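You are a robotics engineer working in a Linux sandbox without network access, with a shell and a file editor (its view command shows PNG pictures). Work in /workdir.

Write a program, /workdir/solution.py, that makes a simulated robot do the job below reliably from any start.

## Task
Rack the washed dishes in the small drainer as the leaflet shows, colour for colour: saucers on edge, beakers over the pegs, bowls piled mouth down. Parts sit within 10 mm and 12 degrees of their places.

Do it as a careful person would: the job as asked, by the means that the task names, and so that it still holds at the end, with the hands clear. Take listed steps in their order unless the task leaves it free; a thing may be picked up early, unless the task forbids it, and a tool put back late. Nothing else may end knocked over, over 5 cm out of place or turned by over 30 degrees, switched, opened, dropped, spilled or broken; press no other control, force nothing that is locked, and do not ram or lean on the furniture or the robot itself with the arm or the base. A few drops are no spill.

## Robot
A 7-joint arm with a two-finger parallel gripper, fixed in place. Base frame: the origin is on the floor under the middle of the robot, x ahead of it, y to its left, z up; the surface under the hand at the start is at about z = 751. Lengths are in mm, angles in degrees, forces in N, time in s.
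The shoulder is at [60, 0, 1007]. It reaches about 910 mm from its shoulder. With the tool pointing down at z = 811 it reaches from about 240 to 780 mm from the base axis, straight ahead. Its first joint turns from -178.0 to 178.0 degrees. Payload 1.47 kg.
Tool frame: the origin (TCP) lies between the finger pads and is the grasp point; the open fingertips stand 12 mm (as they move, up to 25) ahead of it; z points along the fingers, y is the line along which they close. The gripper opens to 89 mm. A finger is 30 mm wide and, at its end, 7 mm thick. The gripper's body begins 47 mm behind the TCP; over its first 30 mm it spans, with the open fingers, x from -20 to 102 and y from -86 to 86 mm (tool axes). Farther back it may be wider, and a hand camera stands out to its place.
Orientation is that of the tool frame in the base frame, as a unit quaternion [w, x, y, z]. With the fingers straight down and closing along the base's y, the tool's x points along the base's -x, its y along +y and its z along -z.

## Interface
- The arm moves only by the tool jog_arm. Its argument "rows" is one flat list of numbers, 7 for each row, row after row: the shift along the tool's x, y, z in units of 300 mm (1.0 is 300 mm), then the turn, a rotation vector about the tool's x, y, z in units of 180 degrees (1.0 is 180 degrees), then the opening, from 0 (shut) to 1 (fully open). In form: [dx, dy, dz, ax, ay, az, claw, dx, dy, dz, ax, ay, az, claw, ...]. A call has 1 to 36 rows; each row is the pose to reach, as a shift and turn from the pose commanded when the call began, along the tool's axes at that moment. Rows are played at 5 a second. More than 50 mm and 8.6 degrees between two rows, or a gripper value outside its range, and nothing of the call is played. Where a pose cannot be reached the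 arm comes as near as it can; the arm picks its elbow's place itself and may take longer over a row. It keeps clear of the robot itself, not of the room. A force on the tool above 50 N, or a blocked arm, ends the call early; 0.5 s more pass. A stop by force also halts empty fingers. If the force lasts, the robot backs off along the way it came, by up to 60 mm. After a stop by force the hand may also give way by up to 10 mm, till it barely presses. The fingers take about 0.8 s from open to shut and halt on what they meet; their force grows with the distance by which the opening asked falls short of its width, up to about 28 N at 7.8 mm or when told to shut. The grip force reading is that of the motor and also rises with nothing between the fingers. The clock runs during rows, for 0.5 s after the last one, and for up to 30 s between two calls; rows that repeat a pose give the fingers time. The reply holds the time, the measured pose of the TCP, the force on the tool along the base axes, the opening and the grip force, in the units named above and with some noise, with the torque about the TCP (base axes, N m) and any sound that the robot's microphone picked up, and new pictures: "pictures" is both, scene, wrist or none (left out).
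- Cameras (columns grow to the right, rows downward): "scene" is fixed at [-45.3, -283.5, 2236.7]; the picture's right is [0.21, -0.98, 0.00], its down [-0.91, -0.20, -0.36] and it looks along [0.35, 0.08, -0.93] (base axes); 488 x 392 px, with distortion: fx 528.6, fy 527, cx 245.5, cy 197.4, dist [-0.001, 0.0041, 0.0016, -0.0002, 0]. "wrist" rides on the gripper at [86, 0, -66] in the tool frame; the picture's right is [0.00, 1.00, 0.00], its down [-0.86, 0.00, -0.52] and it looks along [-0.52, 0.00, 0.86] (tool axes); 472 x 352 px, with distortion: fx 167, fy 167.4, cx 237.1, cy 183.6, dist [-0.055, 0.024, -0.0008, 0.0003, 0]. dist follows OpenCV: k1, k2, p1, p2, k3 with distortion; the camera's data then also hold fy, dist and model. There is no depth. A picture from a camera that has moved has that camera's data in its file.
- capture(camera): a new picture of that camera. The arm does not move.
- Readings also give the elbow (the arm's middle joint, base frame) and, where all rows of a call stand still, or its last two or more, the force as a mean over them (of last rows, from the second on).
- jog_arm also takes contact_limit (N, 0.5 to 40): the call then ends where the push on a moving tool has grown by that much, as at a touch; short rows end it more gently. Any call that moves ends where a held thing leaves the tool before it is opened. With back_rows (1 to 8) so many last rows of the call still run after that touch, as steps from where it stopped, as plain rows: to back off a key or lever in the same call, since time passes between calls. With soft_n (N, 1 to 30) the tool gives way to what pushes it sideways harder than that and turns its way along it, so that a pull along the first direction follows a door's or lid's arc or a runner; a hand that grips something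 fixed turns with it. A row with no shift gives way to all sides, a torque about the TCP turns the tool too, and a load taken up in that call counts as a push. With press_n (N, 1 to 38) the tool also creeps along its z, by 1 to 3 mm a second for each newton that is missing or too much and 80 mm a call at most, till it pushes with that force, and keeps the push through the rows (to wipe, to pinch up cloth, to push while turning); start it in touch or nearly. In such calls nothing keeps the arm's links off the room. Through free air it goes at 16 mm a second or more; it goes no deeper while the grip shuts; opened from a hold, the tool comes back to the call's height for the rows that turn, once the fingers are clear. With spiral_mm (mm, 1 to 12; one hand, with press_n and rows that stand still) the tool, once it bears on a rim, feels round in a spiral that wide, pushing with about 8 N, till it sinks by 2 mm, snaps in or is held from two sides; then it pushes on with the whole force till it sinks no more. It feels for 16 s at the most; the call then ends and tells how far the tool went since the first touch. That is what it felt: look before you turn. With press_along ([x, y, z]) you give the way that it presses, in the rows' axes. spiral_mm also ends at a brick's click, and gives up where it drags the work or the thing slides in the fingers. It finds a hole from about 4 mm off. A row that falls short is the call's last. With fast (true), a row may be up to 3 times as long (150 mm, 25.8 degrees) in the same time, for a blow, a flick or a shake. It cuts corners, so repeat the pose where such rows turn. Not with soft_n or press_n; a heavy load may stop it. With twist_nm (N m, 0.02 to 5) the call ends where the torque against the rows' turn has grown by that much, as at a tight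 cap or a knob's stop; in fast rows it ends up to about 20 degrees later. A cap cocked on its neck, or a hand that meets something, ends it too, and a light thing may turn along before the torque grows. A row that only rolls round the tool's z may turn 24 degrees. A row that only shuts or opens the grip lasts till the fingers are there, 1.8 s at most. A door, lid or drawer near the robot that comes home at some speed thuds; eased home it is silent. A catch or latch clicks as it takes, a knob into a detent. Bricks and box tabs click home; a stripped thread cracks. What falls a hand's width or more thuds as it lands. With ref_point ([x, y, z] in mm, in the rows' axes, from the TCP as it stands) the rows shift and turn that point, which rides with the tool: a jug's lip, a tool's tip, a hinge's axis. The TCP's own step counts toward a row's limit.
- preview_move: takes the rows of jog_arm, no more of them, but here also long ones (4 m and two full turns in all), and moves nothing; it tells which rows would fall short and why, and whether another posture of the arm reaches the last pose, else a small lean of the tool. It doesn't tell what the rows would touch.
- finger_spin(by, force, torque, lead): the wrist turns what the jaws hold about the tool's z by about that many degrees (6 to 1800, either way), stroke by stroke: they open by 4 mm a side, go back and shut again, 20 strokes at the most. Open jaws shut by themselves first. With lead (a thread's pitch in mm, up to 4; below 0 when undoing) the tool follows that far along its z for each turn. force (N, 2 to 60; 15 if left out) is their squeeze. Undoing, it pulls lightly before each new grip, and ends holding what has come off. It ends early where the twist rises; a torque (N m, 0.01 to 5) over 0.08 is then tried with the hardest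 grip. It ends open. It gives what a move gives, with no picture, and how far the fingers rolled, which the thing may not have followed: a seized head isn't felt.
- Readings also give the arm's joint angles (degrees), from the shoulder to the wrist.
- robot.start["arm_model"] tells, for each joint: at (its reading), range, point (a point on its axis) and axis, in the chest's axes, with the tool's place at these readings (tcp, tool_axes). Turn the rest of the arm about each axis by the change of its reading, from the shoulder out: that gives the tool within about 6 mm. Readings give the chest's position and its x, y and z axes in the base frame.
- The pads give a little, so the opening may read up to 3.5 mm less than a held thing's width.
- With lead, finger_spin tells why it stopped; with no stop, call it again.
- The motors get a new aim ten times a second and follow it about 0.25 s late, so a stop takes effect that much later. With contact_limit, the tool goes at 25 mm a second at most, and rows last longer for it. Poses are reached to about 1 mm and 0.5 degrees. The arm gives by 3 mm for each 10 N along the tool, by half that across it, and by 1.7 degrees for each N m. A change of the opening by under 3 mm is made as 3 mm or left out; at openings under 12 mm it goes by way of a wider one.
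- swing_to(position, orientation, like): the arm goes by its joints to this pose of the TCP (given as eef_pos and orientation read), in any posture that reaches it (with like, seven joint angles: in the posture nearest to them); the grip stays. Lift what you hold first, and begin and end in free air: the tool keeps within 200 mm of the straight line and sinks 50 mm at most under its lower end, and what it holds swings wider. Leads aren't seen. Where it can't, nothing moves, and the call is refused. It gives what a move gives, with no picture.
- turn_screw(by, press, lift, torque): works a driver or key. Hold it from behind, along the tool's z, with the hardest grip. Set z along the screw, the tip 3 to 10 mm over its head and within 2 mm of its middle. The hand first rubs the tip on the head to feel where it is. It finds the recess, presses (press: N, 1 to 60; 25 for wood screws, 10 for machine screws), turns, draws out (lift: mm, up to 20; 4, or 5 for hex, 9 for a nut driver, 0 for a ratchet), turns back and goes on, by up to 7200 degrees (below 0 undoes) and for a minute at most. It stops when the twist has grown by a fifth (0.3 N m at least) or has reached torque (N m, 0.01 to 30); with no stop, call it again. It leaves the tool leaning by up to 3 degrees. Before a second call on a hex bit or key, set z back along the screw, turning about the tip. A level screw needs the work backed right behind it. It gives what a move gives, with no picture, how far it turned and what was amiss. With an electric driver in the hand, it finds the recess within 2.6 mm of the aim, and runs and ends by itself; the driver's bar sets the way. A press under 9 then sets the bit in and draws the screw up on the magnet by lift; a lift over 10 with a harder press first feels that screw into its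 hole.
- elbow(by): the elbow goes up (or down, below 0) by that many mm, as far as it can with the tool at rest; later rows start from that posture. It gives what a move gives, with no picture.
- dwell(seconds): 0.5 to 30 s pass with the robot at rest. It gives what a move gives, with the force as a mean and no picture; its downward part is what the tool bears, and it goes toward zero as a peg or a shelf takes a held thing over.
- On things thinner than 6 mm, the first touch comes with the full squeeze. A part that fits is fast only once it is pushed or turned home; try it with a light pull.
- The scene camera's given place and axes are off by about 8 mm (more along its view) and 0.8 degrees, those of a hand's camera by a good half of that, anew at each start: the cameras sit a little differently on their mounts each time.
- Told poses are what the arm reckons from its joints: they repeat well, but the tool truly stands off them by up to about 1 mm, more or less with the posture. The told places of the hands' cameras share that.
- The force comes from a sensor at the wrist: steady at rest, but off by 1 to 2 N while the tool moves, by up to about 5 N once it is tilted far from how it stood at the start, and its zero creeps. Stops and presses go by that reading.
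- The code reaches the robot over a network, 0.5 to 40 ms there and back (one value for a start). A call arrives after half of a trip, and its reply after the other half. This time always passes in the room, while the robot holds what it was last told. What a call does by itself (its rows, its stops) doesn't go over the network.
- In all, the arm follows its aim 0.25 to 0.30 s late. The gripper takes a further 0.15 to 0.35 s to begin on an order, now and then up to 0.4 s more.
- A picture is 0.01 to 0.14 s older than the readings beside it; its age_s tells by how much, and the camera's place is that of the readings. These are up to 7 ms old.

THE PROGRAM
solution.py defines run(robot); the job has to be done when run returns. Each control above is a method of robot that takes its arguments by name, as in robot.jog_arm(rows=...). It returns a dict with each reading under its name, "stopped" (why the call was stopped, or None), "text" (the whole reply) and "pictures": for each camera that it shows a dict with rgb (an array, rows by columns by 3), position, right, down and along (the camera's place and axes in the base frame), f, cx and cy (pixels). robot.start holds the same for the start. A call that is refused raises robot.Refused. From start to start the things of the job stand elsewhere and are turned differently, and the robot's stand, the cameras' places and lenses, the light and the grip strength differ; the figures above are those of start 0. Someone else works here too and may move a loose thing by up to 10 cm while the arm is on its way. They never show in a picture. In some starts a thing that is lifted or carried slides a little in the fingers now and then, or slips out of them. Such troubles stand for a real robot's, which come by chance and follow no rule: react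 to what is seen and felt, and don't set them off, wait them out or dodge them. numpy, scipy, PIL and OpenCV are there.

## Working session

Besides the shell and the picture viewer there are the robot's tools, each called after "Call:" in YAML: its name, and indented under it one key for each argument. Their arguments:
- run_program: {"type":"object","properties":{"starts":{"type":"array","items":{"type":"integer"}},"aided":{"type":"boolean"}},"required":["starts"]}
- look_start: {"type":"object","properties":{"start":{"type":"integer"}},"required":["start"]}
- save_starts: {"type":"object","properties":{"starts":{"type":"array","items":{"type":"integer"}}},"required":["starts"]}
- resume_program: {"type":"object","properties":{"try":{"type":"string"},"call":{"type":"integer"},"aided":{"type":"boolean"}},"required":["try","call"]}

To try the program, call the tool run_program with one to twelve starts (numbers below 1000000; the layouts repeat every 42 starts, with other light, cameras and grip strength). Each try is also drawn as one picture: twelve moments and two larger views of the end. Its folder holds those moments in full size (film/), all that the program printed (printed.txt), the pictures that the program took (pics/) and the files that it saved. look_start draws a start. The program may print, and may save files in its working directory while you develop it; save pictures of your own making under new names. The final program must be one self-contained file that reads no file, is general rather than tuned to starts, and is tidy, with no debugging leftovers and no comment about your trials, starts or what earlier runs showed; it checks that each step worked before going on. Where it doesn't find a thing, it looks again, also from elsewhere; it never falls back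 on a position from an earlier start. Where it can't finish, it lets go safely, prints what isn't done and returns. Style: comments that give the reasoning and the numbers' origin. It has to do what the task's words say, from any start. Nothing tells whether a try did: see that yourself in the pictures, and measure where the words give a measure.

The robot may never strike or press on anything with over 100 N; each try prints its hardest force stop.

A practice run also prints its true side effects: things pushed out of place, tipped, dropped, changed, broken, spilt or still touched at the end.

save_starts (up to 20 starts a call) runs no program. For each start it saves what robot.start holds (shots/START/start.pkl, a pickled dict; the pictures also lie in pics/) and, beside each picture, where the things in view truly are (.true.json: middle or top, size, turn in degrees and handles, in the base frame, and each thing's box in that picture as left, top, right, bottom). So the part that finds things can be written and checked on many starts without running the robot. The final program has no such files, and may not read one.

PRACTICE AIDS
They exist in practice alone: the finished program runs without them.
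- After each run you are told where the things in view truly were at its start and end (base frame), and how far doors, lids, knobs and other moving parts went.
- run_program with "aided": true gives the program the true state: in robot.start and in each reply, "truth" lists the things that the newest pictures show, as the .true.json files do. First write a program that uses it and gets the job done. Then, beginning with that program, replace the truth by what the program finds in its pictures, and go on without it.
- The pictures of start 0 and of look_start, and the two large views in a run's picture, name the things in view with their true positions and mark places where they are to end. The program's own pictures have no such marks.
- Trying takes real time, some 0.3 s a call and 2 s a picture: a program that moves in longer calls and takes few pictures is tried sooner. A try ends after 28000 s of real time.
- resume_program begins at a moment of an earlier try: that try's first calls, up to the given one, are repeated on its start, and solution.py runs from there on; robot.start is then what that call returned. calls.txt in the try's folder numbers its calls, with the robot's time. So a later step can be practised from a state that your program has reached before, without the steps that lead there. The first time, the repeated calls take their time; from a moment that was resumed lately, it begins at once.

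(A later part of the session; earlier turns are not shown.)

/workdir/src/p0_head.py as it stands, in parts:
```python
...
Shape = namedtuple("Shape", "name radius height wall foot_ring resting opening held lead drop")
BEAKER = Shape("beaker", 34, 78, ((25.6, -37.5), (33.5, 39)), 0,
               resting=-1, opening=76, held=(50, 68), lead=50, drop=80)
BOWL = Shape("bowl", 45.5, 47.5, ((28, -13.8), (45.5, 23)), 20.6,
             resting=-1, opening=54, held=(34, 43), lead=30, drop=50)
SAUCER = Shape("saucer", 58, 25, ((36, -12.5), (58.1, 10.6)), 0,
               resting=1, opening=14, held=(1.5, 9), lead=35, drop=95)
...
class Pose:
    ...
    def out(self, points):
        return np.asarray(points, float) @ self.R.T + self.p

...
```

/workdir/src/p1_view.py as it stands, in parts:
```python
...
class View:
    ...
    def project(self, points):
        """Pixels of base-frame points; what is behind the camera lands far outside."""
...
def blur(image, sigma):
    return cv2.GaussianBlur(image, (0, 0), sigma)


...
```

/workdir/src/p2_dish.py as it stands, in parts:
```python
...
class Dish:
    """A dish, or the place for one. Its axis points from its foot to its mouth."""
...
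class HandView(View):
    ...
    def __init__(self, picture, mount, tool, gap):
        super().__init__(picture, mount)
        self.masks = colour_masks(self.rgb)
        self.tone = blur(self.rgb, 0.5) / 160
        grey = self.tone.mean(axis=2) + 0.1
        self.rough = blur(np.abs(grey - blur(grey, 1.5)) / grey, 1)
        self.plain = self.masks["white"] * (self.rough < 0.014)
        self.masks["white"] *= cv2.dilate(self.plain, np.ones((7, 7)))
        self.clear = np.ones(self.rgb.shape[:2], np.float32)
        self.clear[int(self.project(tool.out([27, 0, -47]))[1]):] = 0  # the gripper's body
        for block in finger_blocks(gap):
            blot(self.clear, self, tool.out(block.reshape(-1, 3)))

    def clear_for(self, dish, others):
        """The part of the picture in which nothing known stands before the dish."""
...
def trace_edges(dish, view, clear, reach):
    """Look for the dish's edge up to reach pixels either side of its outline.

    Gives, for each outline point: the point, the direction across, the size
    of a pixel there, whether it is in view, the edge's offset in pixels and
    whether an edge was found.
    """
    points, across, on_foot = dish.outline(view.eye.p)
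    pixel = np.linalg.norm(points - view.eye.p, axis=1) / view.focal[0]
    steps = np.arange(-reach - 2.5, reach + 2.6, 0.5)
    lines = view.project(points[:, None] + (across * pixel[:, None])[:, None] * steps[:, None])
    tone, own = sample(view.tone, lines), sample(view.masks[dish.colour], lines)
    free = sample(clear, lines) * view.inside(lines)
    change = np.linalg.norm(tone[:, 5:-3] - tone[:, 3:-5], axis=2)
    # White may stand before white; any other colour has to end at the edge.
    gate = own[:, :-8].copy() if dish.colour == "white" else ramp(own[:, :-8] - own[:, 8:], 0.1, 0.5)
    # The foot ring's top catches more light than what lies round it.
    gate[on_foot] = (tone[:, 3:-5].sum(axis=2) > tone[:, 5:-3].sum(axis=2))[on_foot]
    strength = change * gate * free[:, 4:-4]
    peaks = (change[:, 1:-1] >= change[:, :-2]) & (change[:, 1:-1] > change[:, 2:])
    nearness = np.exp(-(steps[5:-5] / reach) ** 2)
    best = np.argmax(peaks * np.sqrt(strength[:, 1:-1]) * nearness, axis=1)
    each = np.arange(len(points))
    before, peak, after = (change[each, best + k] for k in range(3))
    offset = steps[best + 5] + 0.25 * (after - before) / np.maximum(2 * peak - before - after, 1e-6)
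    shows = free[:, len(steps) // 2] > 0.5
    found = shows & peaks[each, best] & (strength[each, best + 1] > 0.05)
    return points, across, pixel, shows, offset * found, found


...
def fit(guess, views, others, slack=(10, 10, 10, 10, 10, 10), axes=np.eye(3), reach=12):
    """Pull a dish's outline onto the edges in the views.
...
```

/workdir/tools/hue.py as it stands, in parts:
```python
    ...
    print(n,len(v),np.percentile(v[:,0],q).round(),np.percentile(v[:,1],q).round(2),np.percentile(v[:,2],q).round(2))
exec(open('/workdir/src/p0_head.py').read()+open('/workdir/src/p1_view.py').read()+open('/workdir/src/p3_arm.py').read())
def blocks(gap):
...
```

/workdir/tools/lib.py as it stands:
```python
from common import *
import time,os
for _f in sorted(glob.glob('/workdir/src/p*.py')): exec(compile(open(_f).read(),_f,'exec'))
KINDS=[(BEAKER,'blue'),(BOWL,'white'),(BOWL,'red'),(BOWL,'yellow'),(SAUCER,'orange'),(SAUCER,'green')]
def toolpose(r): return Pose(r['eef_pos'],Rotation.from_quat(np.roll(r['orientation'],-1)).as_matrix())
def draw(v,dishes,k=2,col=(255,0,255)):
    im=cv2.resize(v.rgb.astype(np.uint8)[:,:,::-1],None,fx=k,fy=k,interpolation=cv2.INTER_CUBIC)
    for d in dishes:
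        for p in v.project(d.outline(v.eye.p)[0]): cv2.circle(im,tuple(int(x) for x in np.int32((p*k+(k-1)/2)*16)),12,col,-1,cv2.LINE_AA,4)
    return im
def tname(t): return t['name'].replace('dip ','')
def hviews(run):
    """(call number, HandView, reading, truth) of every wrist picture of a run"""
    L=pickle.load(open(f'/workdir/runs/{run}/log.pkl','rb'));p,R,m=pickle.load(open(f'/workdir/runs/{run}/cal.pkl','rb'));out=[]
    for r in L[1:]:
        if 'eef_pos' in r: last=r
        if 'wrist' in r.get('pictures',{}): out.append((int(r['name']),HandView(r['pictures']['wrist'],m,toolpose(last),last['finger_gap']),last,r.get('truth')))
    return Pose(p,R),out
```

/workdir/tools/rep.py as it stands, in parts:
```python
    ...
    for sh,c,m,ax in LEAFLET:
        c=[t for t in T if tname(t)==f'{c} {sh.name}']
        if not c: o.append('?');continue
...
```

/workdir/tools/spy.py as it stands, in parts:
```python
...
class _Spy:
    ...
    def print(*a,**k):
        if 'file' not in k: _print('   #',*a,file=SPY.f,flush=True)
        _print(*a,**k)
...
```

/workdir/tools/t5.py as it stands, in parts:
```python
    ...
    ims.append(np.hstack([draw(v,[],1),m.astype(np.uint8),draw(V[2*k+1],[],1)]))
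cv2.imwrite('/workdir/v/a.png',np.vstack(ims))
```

Call:
run_program:
  starts: [9,1,4,5,0,2]
  aided: true

```text
start 9: the program ran to its end; ended at 441 s after 364 calls; force stops 0; side effects: none; picture: runs/014_start9/film.png
truly, at the start (base frame, mm): small steel drainer middle [176.0, 432.0, 800.0], turned -31.0 degrees; orange saucer middle [-187.0, 609.0, 772.0], turned -30.0 degrees; green saucer middle [-66.0, 538.0, 772.0], turned 10.0 degrees; orange saucer middle [9.0, 665.0, 772.0], turned 50.0 degrees; green saucer middle [-112.0, 736.0, 772.0], turned 90.0 degrees; blue beaker middle [458.0, 428.0, 799.0], turned -31.0 degrees; blue beaker middle [533.0, 383.0, 799.0], turned -6.0 degrees; blue beaker middle [609.0, 338.0, 799.0], turned 19.0 degrees; blue beaker middle [558.0, 252.0, 799.0], turned 44.0 degrees; white dip bowl middle [425.0, 319.0, 783.0], turned -31.0 degrees; red dip bowl middle [361.0, 235.0, 783.0], turned -31.0 degrees; yellow dip bowl middle [479.0, 171.0, 783.0], turned -31.0 degrees; grey tray middle [-89.0, 637.0, 762.0], turned -30.0 degrees
truly, at the end (base frame, mm): small steel drainer middle [176.0, 432.0, 800.0], turned -31.0 degrees; orange saucer middle [95.0, 413.0, 824.0], turned 145.0 degrees; green saucer middle [62.0, 433.0, 824.0], turned -120.0 degrees; orange saucer middle [30.0, 452.0, 824.0], turned 56.0 degrees; green saucer middle [-112.0, 736.0, 772.0], turned 90.0 degrees; blue beaker middle [93.0, 546.0, 819.0], turned -1.0 degrees; blue beaker middle [168.0, 503.0, 819.0], turned 54.0 degrees; blue beaker middle [316.0, 414.0, 819.0], turned 79.0 degrees; blue beaker middle [241.0, 458.0, 819.0], turned 104.0 degrees; white dip bowl middle [227.0, 339.0, 803.0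], turned -16.0 degrees; red dip bowl middle [227.0, 339.0, 816.0], turned -16.0 degrees; yellow dip bowl middle [227.0, 339.0, 829.0], turned 14.0 degrees; grey tray middle [-89.0, 637.0, 762.0], turned -30.0 degrees
Setback: the hand can't get at the green saucer as it lies
Setback: the hand can't get at the green saucer as it lies
Setback: the hand can't get at the green saucer as it lies
Setback: the hand can't get at the green saucer as it lies
Setback: the hand can't get at the green saucer as it lies
not done: ['green saucer']

start 1: the program ran to its end; ended at 404 s after 281 calls; force stops 0; side effects: none; picture: runs/014_start1/film.png
truly, at the start (base frame, mm): small steel drainer middle [296.0, 412.0, 800.0], turned -31.0 degrees; orange saucer middle [-68.0, 581.0, 772.0], turned -31.0 degrees; green saucer middle [53.0, 510.0, 772.0], turned 9.0 degrees; orange saucer middle [128.0, 638.0, 772.0], turned 49.0 degrees; green saucer middle [7.0, 709.0, 772.0], turned 89.0 degrees; blue beaker middle [599.0, 413.0, 799.0], turned -34.0 degrees; blue beaker middle [672.0, 364.0, 799.0], turned -9.0 degrees; blue beaker middle [745.0, 314.0, 799.0], turned 16.0 degrees; blue beaker middle [689.0, 231.0, 799.0], turned 41.0 degrees; white dip bowl middle [561.0, 306.0, 783.0], turned -34.0 degrees; red dip bowl middle [491.0, 225.0, 783.0], turned -34.0 degrees; yellow dip bowl middle [605.0, 155.0, 783.0], turned -34.0 degrees; cream tray middle [610.0, 273.0, 762.0], turned -34.0 degrees
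truly, at the end (base frame, mm): small steel drainer middle [296.0, 412.0, 800.0], turned -31.0 degrees; orange saucer middle [215.0, 392.0, 823.0], turned -122.0 degrees; green saucer middle [182.0, 411.0, 824.0], turned -120.0 degrees; orange saucer middle [149.0, 431.0, 824.0], turned 57.0 degrees; green saucer middle [248.0, 373.0, 823.0], turned 54.0 degrees; blue beaker middle [213.0, 525.0, 819.0], turned 11.0 degrees; blue beaker middle [287.0, 482.0, 819.0], turned 63.0 degrees; blue beaker middle [435.0, 394.0, 819.0], turned 76.0 degrees; blue beaker middle [361.0, 438.0, 819.0], turned 56.0 degrees; white dip bowl middle [348.0, 318.0, 803.0], turned -19.0 degrees; red dip bowl middle [348.0, 319.0, 816.0], turned -19.0 degrees; yellow dip bowl middle [347.0, 319.0, 829.0], turned -8.0 degrees; grey tray middle [30.0, 610.0, 762.0], turned -31.0 degrees
not done: []

start 4: the program ran to its end; ended at 470 s after 341 calls; force stops 0; side effects: none; picture: runs/014_start4/film.png
truly, at the start (base frame, mm): small steel drainer middle [392.0, 79.0, 800.0], turned -76.0 degrees; orange saucer middle [260.0, 459.0, 772.0], turned -76.0 degrees; green saucer middle [293.0, 323.0, 772.0], turned -36.0 degrees; orange saucer middle [437.0, 358.0, 772.0], turned 4.0 degrees; green saucer middle [404.0, 494.0, 772.0], turned 44.0 degrees; blue beaker middle [589.0, -135.0, 798.0], turned -78.0 degrees; blue beaker middle [607.0, -221.0, 798.0], turned -53.0 degrees; blue beaker middle [625.0, -307.0, 798.0], turned -28.0 degrees; blue beaker middle [528.0, -328.0, 798.0], turned -3.0 degrees; white dip bowl middle [487.0, -185.0, 782.0], turned -78.0 degrees; red dip bowl middle [381.0, -195.0, 782.0], turned -78.0 degrees; yellow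 dip bowl middle [415.0, -325.0, 782.0], turned -78.0 degrees; cream tray middle [499.0, -244.0, 761.0], turned -78.0 degrees; blue scouring sponge middle [766.0, -334.0, 764.0]
truly, at the end (base frame, mm): small steel drainer middle [392.0, 79.0, 800.0], turned -76.0 degrees; orange saucer middle [322.0, 124.0, 823.0], turned -166.0 degrees; green saucer middle [313.0, 161.0, 823.0], turned -164.0 degrees; orange saucer middle [303.0, 198.0, 823.0], turned 12.0 degrees; green saucer middle [331.0, 87.0, 823.0], turned 12.0 degrees; blue beaker middle [415.0, 218.0, 818.0], turned -33.0 degrees; blue beaker middle [435.0, 134.0, 818.0], turned 23.0 degrees; blue beaker middle [477.0, -32.0, 818.0], turned -13.0 degrees; blue beaker middle [456.0, 51.0, 818.0], turned 12.0 degrees; white dip bowl middle [361.0, -23.0, 802.0], turned -49.0 degrees; red dip bowl middle [362.0, -23.0, 815.0], turned -8.0 degrees; yellow dip bowl middle [360.0, -23.0, 828.0], turned -33.0 degrees; grey tray middle [348.0, 408.0, 761.0], turned -76.0 degrees
Setback: the blue beaker isn't where it was
Setback: stopped in row 4: the held thing left the tool; the commanded pose is now the measured one
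Setback: stopped in row 6: the held thing left the tool; the commanded pose is now the measured one
not done: []

start 5: the program ran to its end; ended at 425 s after 297 calls; force stops 0; side effects: none; picture: runs/014_start5/film.png
truly, at the start (base frame, mm): small steel drainer middle [398.0, 311.0, 800.0], turned -42.0 degrees; orange saucer middle [76.0, 552.0, 772.0], turned -42.0 degrees; green saucer middle [180.0, 458.0, 772.0], turned -2.0 degrees; orange saucer middle [279.0, 567.0, 772.0], turned 38.0 degrees; green saucer middle [176.0, 661.0, 772.0], turned 78.0 degrees; blue beaker middle [697.0, 241.0, 799.0], turned -46.0 degrees; blue beaker middle [758.0, 177.0, 799.0], turned -21.0 degrees; blue beaker middle [819.0, 113.0, 799.0], turned 4.0 degrees; blue beaker middle [746.0, 45.0, 799.0], turned 29.0 degrees; white dip bowl middle [637.0, 145.0, 783.0], turned -46.0 degrees; red dip bowl middle [552.0, 81.0, 783.0], turned -46.0 degrees; yellow dip bowl middle [649.0, -12.0, 783.0], turned -46.0 degrees; cream tray middle [678.0, 101.0, 762.0], turned -46.0 degrees
truly, at the end (base frame, mm): small steel drainer middle [398.0, 311.0, 800.0], turned -42.0 degrees; orange saucer middle [315.0, 309.0, 824.0], turned -133.0 degrees; green saucer middle [286.0, 335.0, 824.0], turned -131.0 degrees; orange saucer middle [258.0, 360.0, 824.0], turned 45.0 degrees; green saucer middle [343.0, 283.0, 823.0], turned 47.0 degrees; blue beaker middle [340.0, 440.0, 819.0], turned -3.0 degrees; blue beaker middle [404.0, 382.0, 819.0], turned 53.0 degrees; blue beaker middle [531.0, 267.0, 819.0], turned -12.0 degrees; blue beaker middle [467.0, 324.0, 819.0], turned 43.0 degrees; white dip bowl middle [429.0, 210.0, 803.0],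 turned -30.0 degrees; red dip bowl middle [429.0, 210.0, 816.0], turned -31.0 degrees; yellow dip bowl middle [428.0, 210.0, 829.0], turned -22.0 degrees; grey tray middle [178.0, 560.0, 762.0], turned -42.0 degrees
Setback: stopped in row 6: the held thing left the tool; the commanded pose is now the measured one
not done: []

start 0: the program ran to its end; ended at 444 s after 308 calls; force stops 0; side effects: none; picture: runs/014_start0/film.png
truly, at the start (base frame, mm): small steel drainer middle [364.0, -153.0, 796.0], turned -101.0 degrees; orange saucer middle [402.0, 247.0, 768.0], turned -101.0 degrees; green saucer middle [375.0, 109.0, 768.0], turned -61.0 degrees; orange saucer middle [520.0, 81.0, 768.0], turned -21.0 degrees; green saucer middle [547.0, 219.0, 768.0], turned 19.0 degrees; blue beaker middle [456.0, -431.0, 795.0], turned -102.0 degrees; blue beaker middle [438.0, -517.0, 795.0], turned -77.0 degrees; blue beaker middle [419.0, -603.0, 795.0], turned -52.0 degrees; blue beaker middle [321.0, -582.0, 795.0], turned -27.0 degrees; white dip bowl middle [343.0, -435.0, 779.0], turned -102.0 degrees; red dip bowl middle [242.0, -400.0, 779.0], turned -102.0 degrees; yellow dip bowl middle [219.0, -533.0, 779.0], turned -102.0 degrees; cream tray middle [330.0, -493.0, 758.0], turned -102.0 degrees
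truly, at the end (base frame, mm): small steel drainer middle [364.0, -153.0, 796.0], turned -101.0 degrees; orange saucer middle [318.0, -83.0, 820.0], turned 170.0 degrees; green saucer middle [326.0, -46.0, 819.0], turned -11.0 degrees; orange saucer middle [333.0, -9.0, 820.0], turned 160.0 degrees; green saucer middle [311.0, -120.0, 820.0], turned -11.0 degrees; blue beaker middle [444.0, -37.0, 815.0], turned -57.0 degrees; blue beaker middle [428.0, -122.0, 815.0], turned -32.0 degrees; blue beaker middle [394.0, -291.0, 815.0], turned -52.0 degrees; blue beaker middle [411.0, -206.0, 815.0], turned -13.0 degrees; white dip bowl middle [293.0, -233.0, 799.0], turned -88.0 degrees; red dip bowl middle [293.0, -233.0, 812.0], turned -72.0 degrees; yellow dip bowl middle [293.0, -233.0, 825.0], turned -72.0 degrees; grey tray middle [461.0, 164.0, 758.0], turned -101.0 degrees
Setback: the red bowl isn't where it was
not done: []

start 2: the program ran to its end; ended at 412 s after 292 calls; force stops 0; side effects: none; picture: runs/014_start2/film.png
truly, at the start (base frame, mm): small steel drainer middle [411.0, -26.0, 789.0], turned -90.0 degrees; orange saucer middle [370.0, 374.0, 761.0], turned -90.0 degrees; green saucer middle [371.0, 234.0, 761.0], turned -50.0 degrees; orange saucer middle [519.0, 235.0, 761.0], turned -10.0 degrees; green saucer middle [518.0, 375.0, 761.0], turned 30.0 degrees; blue beaker middle [563.0, -272.0, 788.0], turned -90.0 degrees; blue beaker middle [564.0, -360.0, 788.0], turned -65.0 degrees; blue beaker middle [564.0, -448.0, 788.0], turned -40.0 degrees; blue beaker middle [464.0, -448.0, 788.0], turned -15.0 degrees; white dip bowl middle [453.0, -300.0, 772.0], turned -90.0 degrees; red dip bowl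 middle [347.0, -289.0, 772.0], turned -90.0 degrees; yellow dip bowl middle [354.0, -423.0, 772.0], turned -90.0 degrees; cream tray middle [454.0, -360.0, 751.0], turned -90.0 degrees
truly, at the end (base frame, mm): small steel drainer middle [411.0, -26.0, 789.0], turned -90.0 degrees; orange saucer middle [353.0, 34.0, 813.0], turned -179.0 degrees; green saucer middle [353.0, 72.0, 812.0], turned -177.0 degrees; orange saucer middle [352.0, 110.0, 813.0], turned 0.0 degrees; green saucer middle [354.0, -4.0, 812.0], turned -1.0 degrees; blue beaker middle [466.0, 104.0, 808.0], turned -45.0 degrees; blue beaker middle [467.0, 18.0, 808.0], turned 10.0 degrees; blue beaker middle [468.0, -154.0, 808.0], turned -24.0 degrees; blue beaker middle [468.0, -68.0, 808.0], turned 0.0 degrees; white dip bowl middle [358.0, -118.0, 792.0], turned -71.0 degrees; red dip bowl middle [357.0, -120.0, 805.0], turned -60.0 degrees; yellow dip bowl middle [357.0, -119.0, 818.0], turned -44.0 degrees; grey tray middle [444.0, 305.0, 751.0], turned -90.0 degrees
not done: []
```

```bash
cd /workdir/tools && python rep.py 014
```

```text
014_start1 1/0 1/0 1/0 1/0 1/0 1/0 1/0 4/1 3/1 4/3 4/3 | elbow 1140 J1+3 108
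014_start5 0/0 1/0 1/0 0/0 1/0 1/0 2/0 3/2 3/1 2/1 3/3 | elbow 1118 J1+3 106
     176 # Setback: stopped in row 6: the held thing left the tool; the commanded pose is now the measured one
     181 . found yellow bowl ([402.5, -67.6, 4.6], [0.0, -0.0, -1.0]) 0.95
     285 . in hand [1.1 0.  3.7] [ 0.4 -1.  -0.9] 0.71 0.9
014_start2 1/0 1/0 1/0 1/0 1/0 3/0 2/0 3/1 3/2 3/2 3/3 | elbow 1150 J1+3 77
014_start0 1/0 1/0 1/0 1/0 1/0 1/0 1/0 3/1 3/2 3/1 3/1 | elbow 1108 J1+3 66
     26 . found white bowl ([280.4, 34.2, 3.9], [0.0, 0.0, -1.0]) 0.66
     41 . in hand [ 0.3 -0.  -0.9] [ 0.1  0.2 -0. ] 0.72 0.56
     58 . hover [-0.5 -0.6 -0. ] 1.0 0.57
     81 . hover [-0.7 -0.4 -0. ] 1.0 0.53
     152 . hover [ 0.7  0.1 -0. ] 1.0 0.09
     152 # Setback: the red bowl isn't where it was
     157 . track red bowl ([265.4, -72.6, 3.9], [0.0, 0.0, -1.0]) 1.0 0.01
     157 . found red bowl ([301.4, 7.3, 2.5], [-0.01, -0.01, -1.0]) 0.85
014_start9 0/0 1/0 1/0 1/0 1/0 1/0 1/0 3/3 4/1 3/2 79/1 | elbow 1124 J1+3 115
     266 . no way
     267 . no way
     268 . no way
     269 . no way
     270 . no way
     271 . no way
     272 . no way
     273 . no way
     274 . no way
     275 . no way
     275 # Setback: the hand can't get at the green saucer as it lies
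     287 . no way
     288 . no way
     289 . no way
     290 . no way
     291 . no way
     292 . no way
     293 . no way
     294 . no way
     295 . no way
     296 . no way
     296 # Setback: the hand can't get at the green saucer as it lies
     308 . no way
     309 . no way
     310 . no way
     311 . no way
     312 . no way
     313 . no way
     314 . no way
     315 . no way
     316 . no way
     317 . no way
     317 # Setback: the hand can't get at the green saucer as it lies
     329 . no way
     330 . no way
     331 . no way
     332 . no way
     333 . no way
     334 . no way
     335 . no way
     336 . no way
     337 . no way
     338 . no way
     338 # Setback: the hand can't get at the green saucer as it lies
     350 . no way
     351 . no way
     352 . no way
     353 . no way
     354 . no way
     355 . no way
     356 . no way
     357 . no way
     358 . no way
     359 . no way
     359 # Setback: the hand can't get at the green saucer as it lies
014_start4 1/0 1/0 1/0 1/0 1/0 1/0 1/0 5/1 4/2 4/1 4/2 | elbow 1128 J1+3 93
     25 . found white bowl ([279.3, 29.1, 6.8], [0.0, 0.01, -1.0]) 0.66
     57 . hover [0. 0. 0.] 1.0 0.0
     57 # Setback: the blue beaker isn't where it was
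     62 . track blue beaker ([342.9, 137.6, 19.1], [-0.0, 0.0, -1.0]) 1.0 0.01
     62 . found blue beaker ([355.5, 110.3, 17.6], [-0.0, -0.01, -1.0]) 0.76
     70 . hover [-0.1 -0.7 -0. ] 1.0 0.56
     97 # Setback: stopped in row 4: the held thing left the tool; the commanded pose is now the measured one
     102 . found blue beaker ([426.8, 34.4, 17.0], [-0.01, 0.01, -1.0]) 0.76
     138 # Setback: stopped in row 6: the held thing left the tool; the commanded pose is now the measured one
     143 . found blue beaker ([428.3, 133.9, 17.3], [-0.01, 0.01, -1.0]) 0.78
     196 . track white bowl ([92.6, -55.0, 25.9], [-0.0, 0.01, -1.0]) 0.96 0.55
     249 . hover [0.4 0.7 0. ] 0.88 0.43
```

```bash
cd /workdir && sed -n '/^26[3-9] \|^27[0-5] /p' runs/014_start9/trace.txt | grep -v capture | sed 's/[0-9]*, [0-9]*, [0-9, ]* (/(/' | cut -c1-170; cd tools; cat > ov.py <<'E'
import sys
from lib import *
# overlay of the truth (upright things) on chosen pictures: ov.py run scale cols calls...
D,H=hviews(sys.argv[1]);k=float(sys.argv[2]);cols=int(sys.argv[3]);ims=[]
for n,v,r,T in H:
    if str(n) in sys.argv[4:]:
        G=[Dish(sh,c,t['centre'],sh.resting*Z) for sh,c in KINDS for t in T or [] if tname(t)==f'{c} {sh.name}' and t['tilt'] in (0,180)]
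        im=draw(v,G,k);cv2.putText(im,str(n),(3,12),0,.45,(0,255,255),1);ims.append(im)
while len(ims)%cols: ims.append(ims[0]*0)
cv2.imwrite('/workdir/v/a.png',np.vstack([np.hstack(ims[i:i+cols]) for i in range(0,len(ims),cols)]))
E
python ov.py 014_start4 1.4 2 70 196 249 194
```

```text
264 jog_a 10 t 385.7 [20.3, 701.4, 989.7] F [-1.4, 0.7, -0.5] gap 13.9 0.1 J [-83, -48, 151, 51, 54, 85, -28] 
266 preview_move (row 8: the arm would meet the robot's body; short by 23.0 mm and 12.0 degrees; another posture of the arm reaches the last pose)
267 preview_move (row 10: the arm would meet the robot's body; short by 10.0 mm and 6.0 degrees; another posture of the arm reaches the last pose)
268 preview_move (row 7: the arm would meet the robot's body; short by 21.0 mm and 8.0 degrees; another posture of the arm reaches the last pose)
269 preview_move (row 8: the arm would meet the robot's body; short by 23.0 mm and 12.0 degrees; another posture of the arm reaches the last pose)
270 preview_move (row 11: the arm would meet the robot's body; short by 16.0 mm and 9.0 degrees; another posture of the arm reaches the last pose)
271 preview_move (row 7: the arm would meet the robot's body; short by 21.0 mm and 8.0 degrees; another posture of the arm reaches the last pose)
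272 preview_move  row (row 8: joint 3, 7 at its end (1 is at the shoulder); short by 5.0 mm and 3.0 degrees; another posture of the arm reaches the last pose)
273 preview_move  (row 13: joint 3, 7 at its end (1 is at the shoulder); short by 10.0 mm and 6.0 degrees; another posture of the arm reaches the last pose)
274 preview_move (row 6: the arm would meet the robot's body; short by 26.0 mm and 10.0 degrees; another posture of the arm reaches the last pose)
275 preview_move (row 6: the arm would meet the robot's body; short by 26.0 mm and 10.0 degrees; another posture of the arm reaches the last pose)
```

View /workdir/v/a.png

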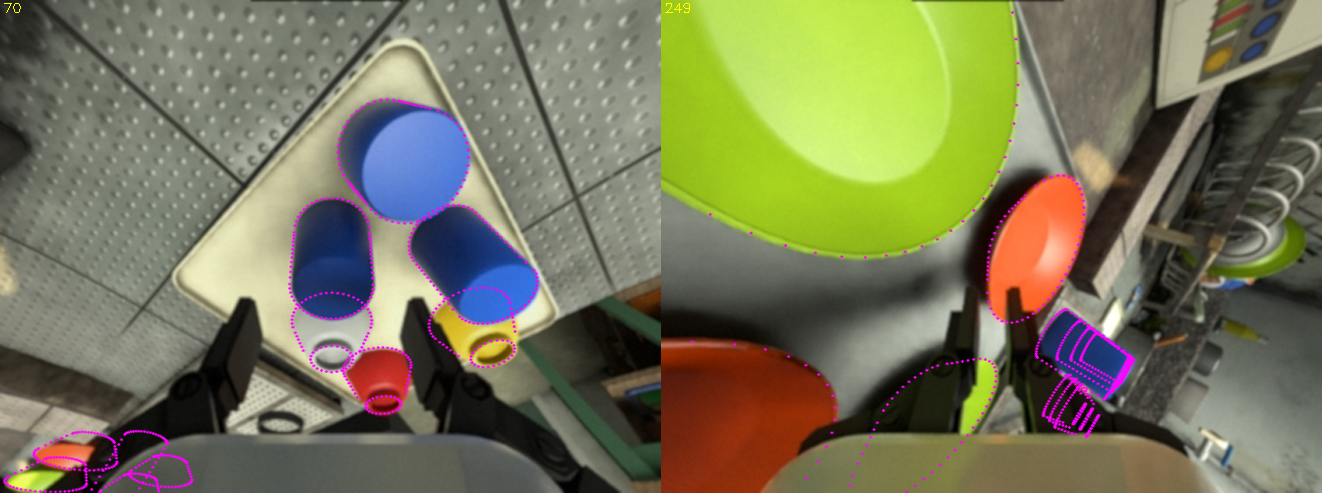

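```bash
cd /workdir && cp src/p2_dish.py /tmp/p2.py && for g in 1.6 2.2; do python - <<E
s=open('/tmp/p2.py').read()
s=s.replace("    change = np.linalg.norm(tone[:, 5:-3] - tone[:, 3:-5], axis=2)\n","    light = tone ** $g\n    change = np.linalg.norm(light[:, 5:-3] - light[:, 3:-5], axis=2)\n")
s=s.replace("strength = change * gate","strength = np.linalg.norm(tone[:, 5:-3] - tone[:, 3:-5], axis=2) * gate")
open('src/p2_dish.py','w').write(s)
E
(cd tools; python t3.py | sed 's/.*|//' | cut -c1-150); done; cp /tmp/p2.py src/p2_dish.py
```

```text
 0.95 0.89 0.94 0.96 0.81 0.9 0.87 1.0 0.99 0.99 0.99 
 0.96 0.91 0.9 0.92 0.86 0.89 0.9 0.99 0.99 0.98 1.0 
 0.89 0.8 0.83 0.82 0.69 0.86 0.84 0.99 0.98 0.95 0.99 
 0.98 0.93 0.98 0.97 0.84 0.89 0.88 1.0 1.0 0.98 1.0 
 0.96 0.9 0.89 0.91 0.8 0.91 0.85 0.99 1.0 0.98 1.0 
 0.96 0.9 0.88 0.95 0.86 0.9 0.92 1.0 1.0 0.99 0.99 
 0.95 0.89 0.91 0.93 0.82 0.89 0.88 1.0 1.0 0.99 1.0 
 0.99 0.95 0.98 0.99 0.87 0.91 0.93 1.0 1.0 1.0 1.0 
blue beaker -38.0 1713 dr,dh [-0.2   0.09] med -0.2
blue beaker -37.0 1262 dr,dh [-0.23  0.03] med -0.2
0.27 0.28 0.2 0.24 0.23 0.21 0.19 0.19 0.15 0.14 0.1 0.07 blue beaker 39.0 3575 dr,dh [0.15 0.44] med 0.2
white bowl -24.0 903 dr,dh [ 0.39 -1.12] med 0.25
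0.21 0.48 0.44 0.47 0.48 0.93 white bowl 23.0 1838 dr,dh [ 0.55 -0.14] med 0.52
red bowl -24.0 901 dr,dh [ 0.39 -0.98] med 0.23
0.17 0.31 0.39 0.34 0.37 0.47 red bowl 23.0 1860 dr,dh [ 0.28 -0.2 ] med 0.24
yellow bowl -24.0 776 dr,dh [ 0.34 -0.4 ] med 0.23
0.18 0.27 0.27 0.3 0.42 0.36 yellow bowl 23.0 1741 dr,dh [0.49 0.  ] med 0.46
orange saucer 11.0 4569 dr,dh [0.3  0.19] med 0.28
green saucer 11.0 4243 dr,dh [0.31 0.21] med 0.3
 0.94 0.88 0.92 0.93 0.81 0.89 0.87 1.0 1.0 0.99 0.98 
 0.93 0.88 0.88 0.89 0.86 0.88 0.89 0.98 0.99 0.98 0.99 
 0.85 0.77 0.78 0.76 0.69 0.86 0.84 0.99 0.97 0.94 0.98 
 0.98 0.93 0.95 0.96 0.84 0.89 0.89 1.0 1.0 0.99 0.99 
 0.95 0.9 0.87 0.88 0.8 0.91 0.85 0.97 1.0 0.98 0.97 
 0.95 0.87 0.87 0.94 0.85 0.9 0.93 0.99 1.0 1.0 0.96 
 0.93 0.87 0.9 0.91 0.81 0.88 0.89 0.99 1.0 0.98 1.0 
 0.98 0.94 0.95 0.99 0.86 0.89 0.93 1.0 1.0 1.0 1.0 
blue beaker -38.0 1694 dr,dh [-0.14  0.1 ] med -0.13
blue beaker -37.0 1281 dr,dh [-0.19 -0.01] med -0.13
0.42 0.48 0.41 0.48 0.42 0.43 0.43 0.44 0.39 0.39 0.32 0.31 blue beaker 39.0 3439 dr,dh [0.35 0.36] med 0.37
white bowl -24.0 900 dr,dh [ 0.35 -1.16] med 0.21
0.33 0.37 0.44 0.59 0.5 0.96 white bowl 23.0 1839 dr,dh [ 0.63 -0.04] med 0.62
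red bowl -24.0 912 dr,dh [ 0.41 -1.29] med 0.22
0.44 0.58 0.7 0.7 0.75 0.84 red bowl 23.0 1858 dr,dh [ 0.59 -0.21] med 0.55
yellow bowl -24.0 787 dr,dh [ 0.33 -0.62] med 0.2
0.52 0.53 0.58 0.59 0.84 0.87 yellow bowl 23.0 1741 dr,dh [ 0.72 -0.12] med 0.72
orange saucer 11.0 4546 dr,dh [0.24 0.45] med 0.28
green saucer 11.0 4236 dr,dh [0.29 0.53] med 0.32
```

```bash
cd /workdir && python - <<'E'
s=open('src/p2_dish.py').read()
s=s.replace('''        self.tone = blur(self.rgb, 0.5) / 160
        grey = self.tone.mean(axis=2) + 0.1
''','''        smooth = blur(self.rgb, 0.5) / 160
        self.tone = smooth ** 1.6  # near to linear light, in which blur leaves an edge where it is
        grey = smooth.mean(axis=2) + 0.1
''')
open('src/p2_dish.py','w').write(s)
s=open('src/p0_head.py').read()
s=s.replace("((25.6, -37.5), (33.5, 39))","((25.6, -37.5), (33.7, 39))").replace('45.5, 47.5, ((28, -13.8), (45.5, 23)), 20.6,','46, 48, ((28.2, -13.8), (45.9, 23)), 21,').replace("(58.1, 10.6)","(58.3, 10.8)")
open('src/p0_head.py','w').write(s)
E
cd tools; cat >> lib.py <<'E'
def drawfit(v,d,others=(),k=3,reach=4):
    im=draw(v,[],k);P,A,px,sh,off,fo=trace_edges(d,v,v.clear_for(d,others),reach);U=v.project(P)
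    for u,s,o,f,p in zip(U,sh,off,fo,px):
        c=(128,128,128) if not s else (0,0,255) if not f else (0,255,0) if abs(o)<max(1,1.5/p) else (0,255,255)
        cv2.circle(im,tuple(int(x) for x in (u*k+(k-1)/2)*16),24,c,-1,cv2.LINE_AA,4)
    m=np.clip(v.project(d.middle)*k-170,0,np.array(im.shape[1::-1])-340).astype(int)
    return im[m[1]:m[1]+340,m[0]:m[0]+340]
E
python - <<'E'
from lib import *
ims=[]
for run,ns,name,k in (('014_start4',(70,),'blue',2),('014_start0',(81,),'blue',2),('014_start4',(249,),'orange',2),('014_start4',(193,195),'white',4),('014_start0',(24,26),'white',4),('014_start4',(100,102),'blue',4)):
    D,H=hviews(run);H=[h for h in H if ns[0]-1<=h[0]<=ns[-1]][-len(ns):];W=[h[1] for h in H];tp=toolpose(H[0][2]).out([0,0,250 if len(ns)>1 else 70])
    t=min([t for t in H[0][3] if name in t['name']],key=lambda t:np.linalg.norm(t['centre']-tp));sh=[s for s,c in KINDS if c==name][0]
    f,a,b=fit(Dish(sh,name,t['centre'],sh.resting*Z),W,[],slack=(5,5,.3,.3,.3,.3) if len(ns)==1 else (5,)*6,reach=5)
    g,_,c=fit(Dish(sh,name,t['centre'],sh.resting*Z),W,[],slack=(5,5,1.5,1,1,1),reach=5)
    print(run,ns,(f.middle-t['centre']).round(1),round(b,2),(g.middle-t['centre']).round(1),round(c,2))
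    ims+=[drawfit(v,f,k=k) for v in W]
cv2.imwrite('/workdir/v/a.png',np.vstack([np.hstack(ims[:4]),np.hstack(ims[4:8])]))
E
```

```text
014_start4 (70,) [-1.2 -0.5  0. ] 0.54 [-1.1 -0.5  0.1] 0.56
014_start0 (81,) [ 0.6  0.1 -0. ] 0.54 [ 0.5  0.3 -0.4] 0.51
014_start4 (249,) [ 0.7 -0.7  0. ] 0.39 [ 0.4 -0.4  0.4] 0.39
014_start4 (193, 195) [-0.7 -0.8  1.2] 0.67 [-0.8  0.   0.2] 0.57
014_start0 (24, 26) [ 0.8  0.5 -0.1] 0.77 [ 0.8  0.5 -0. ] 0.76
014_start4 (100, 102) [-0.1 -0.7 -0.8] 0.74 [-0.2 -0.7 -0.3] 0.73
```

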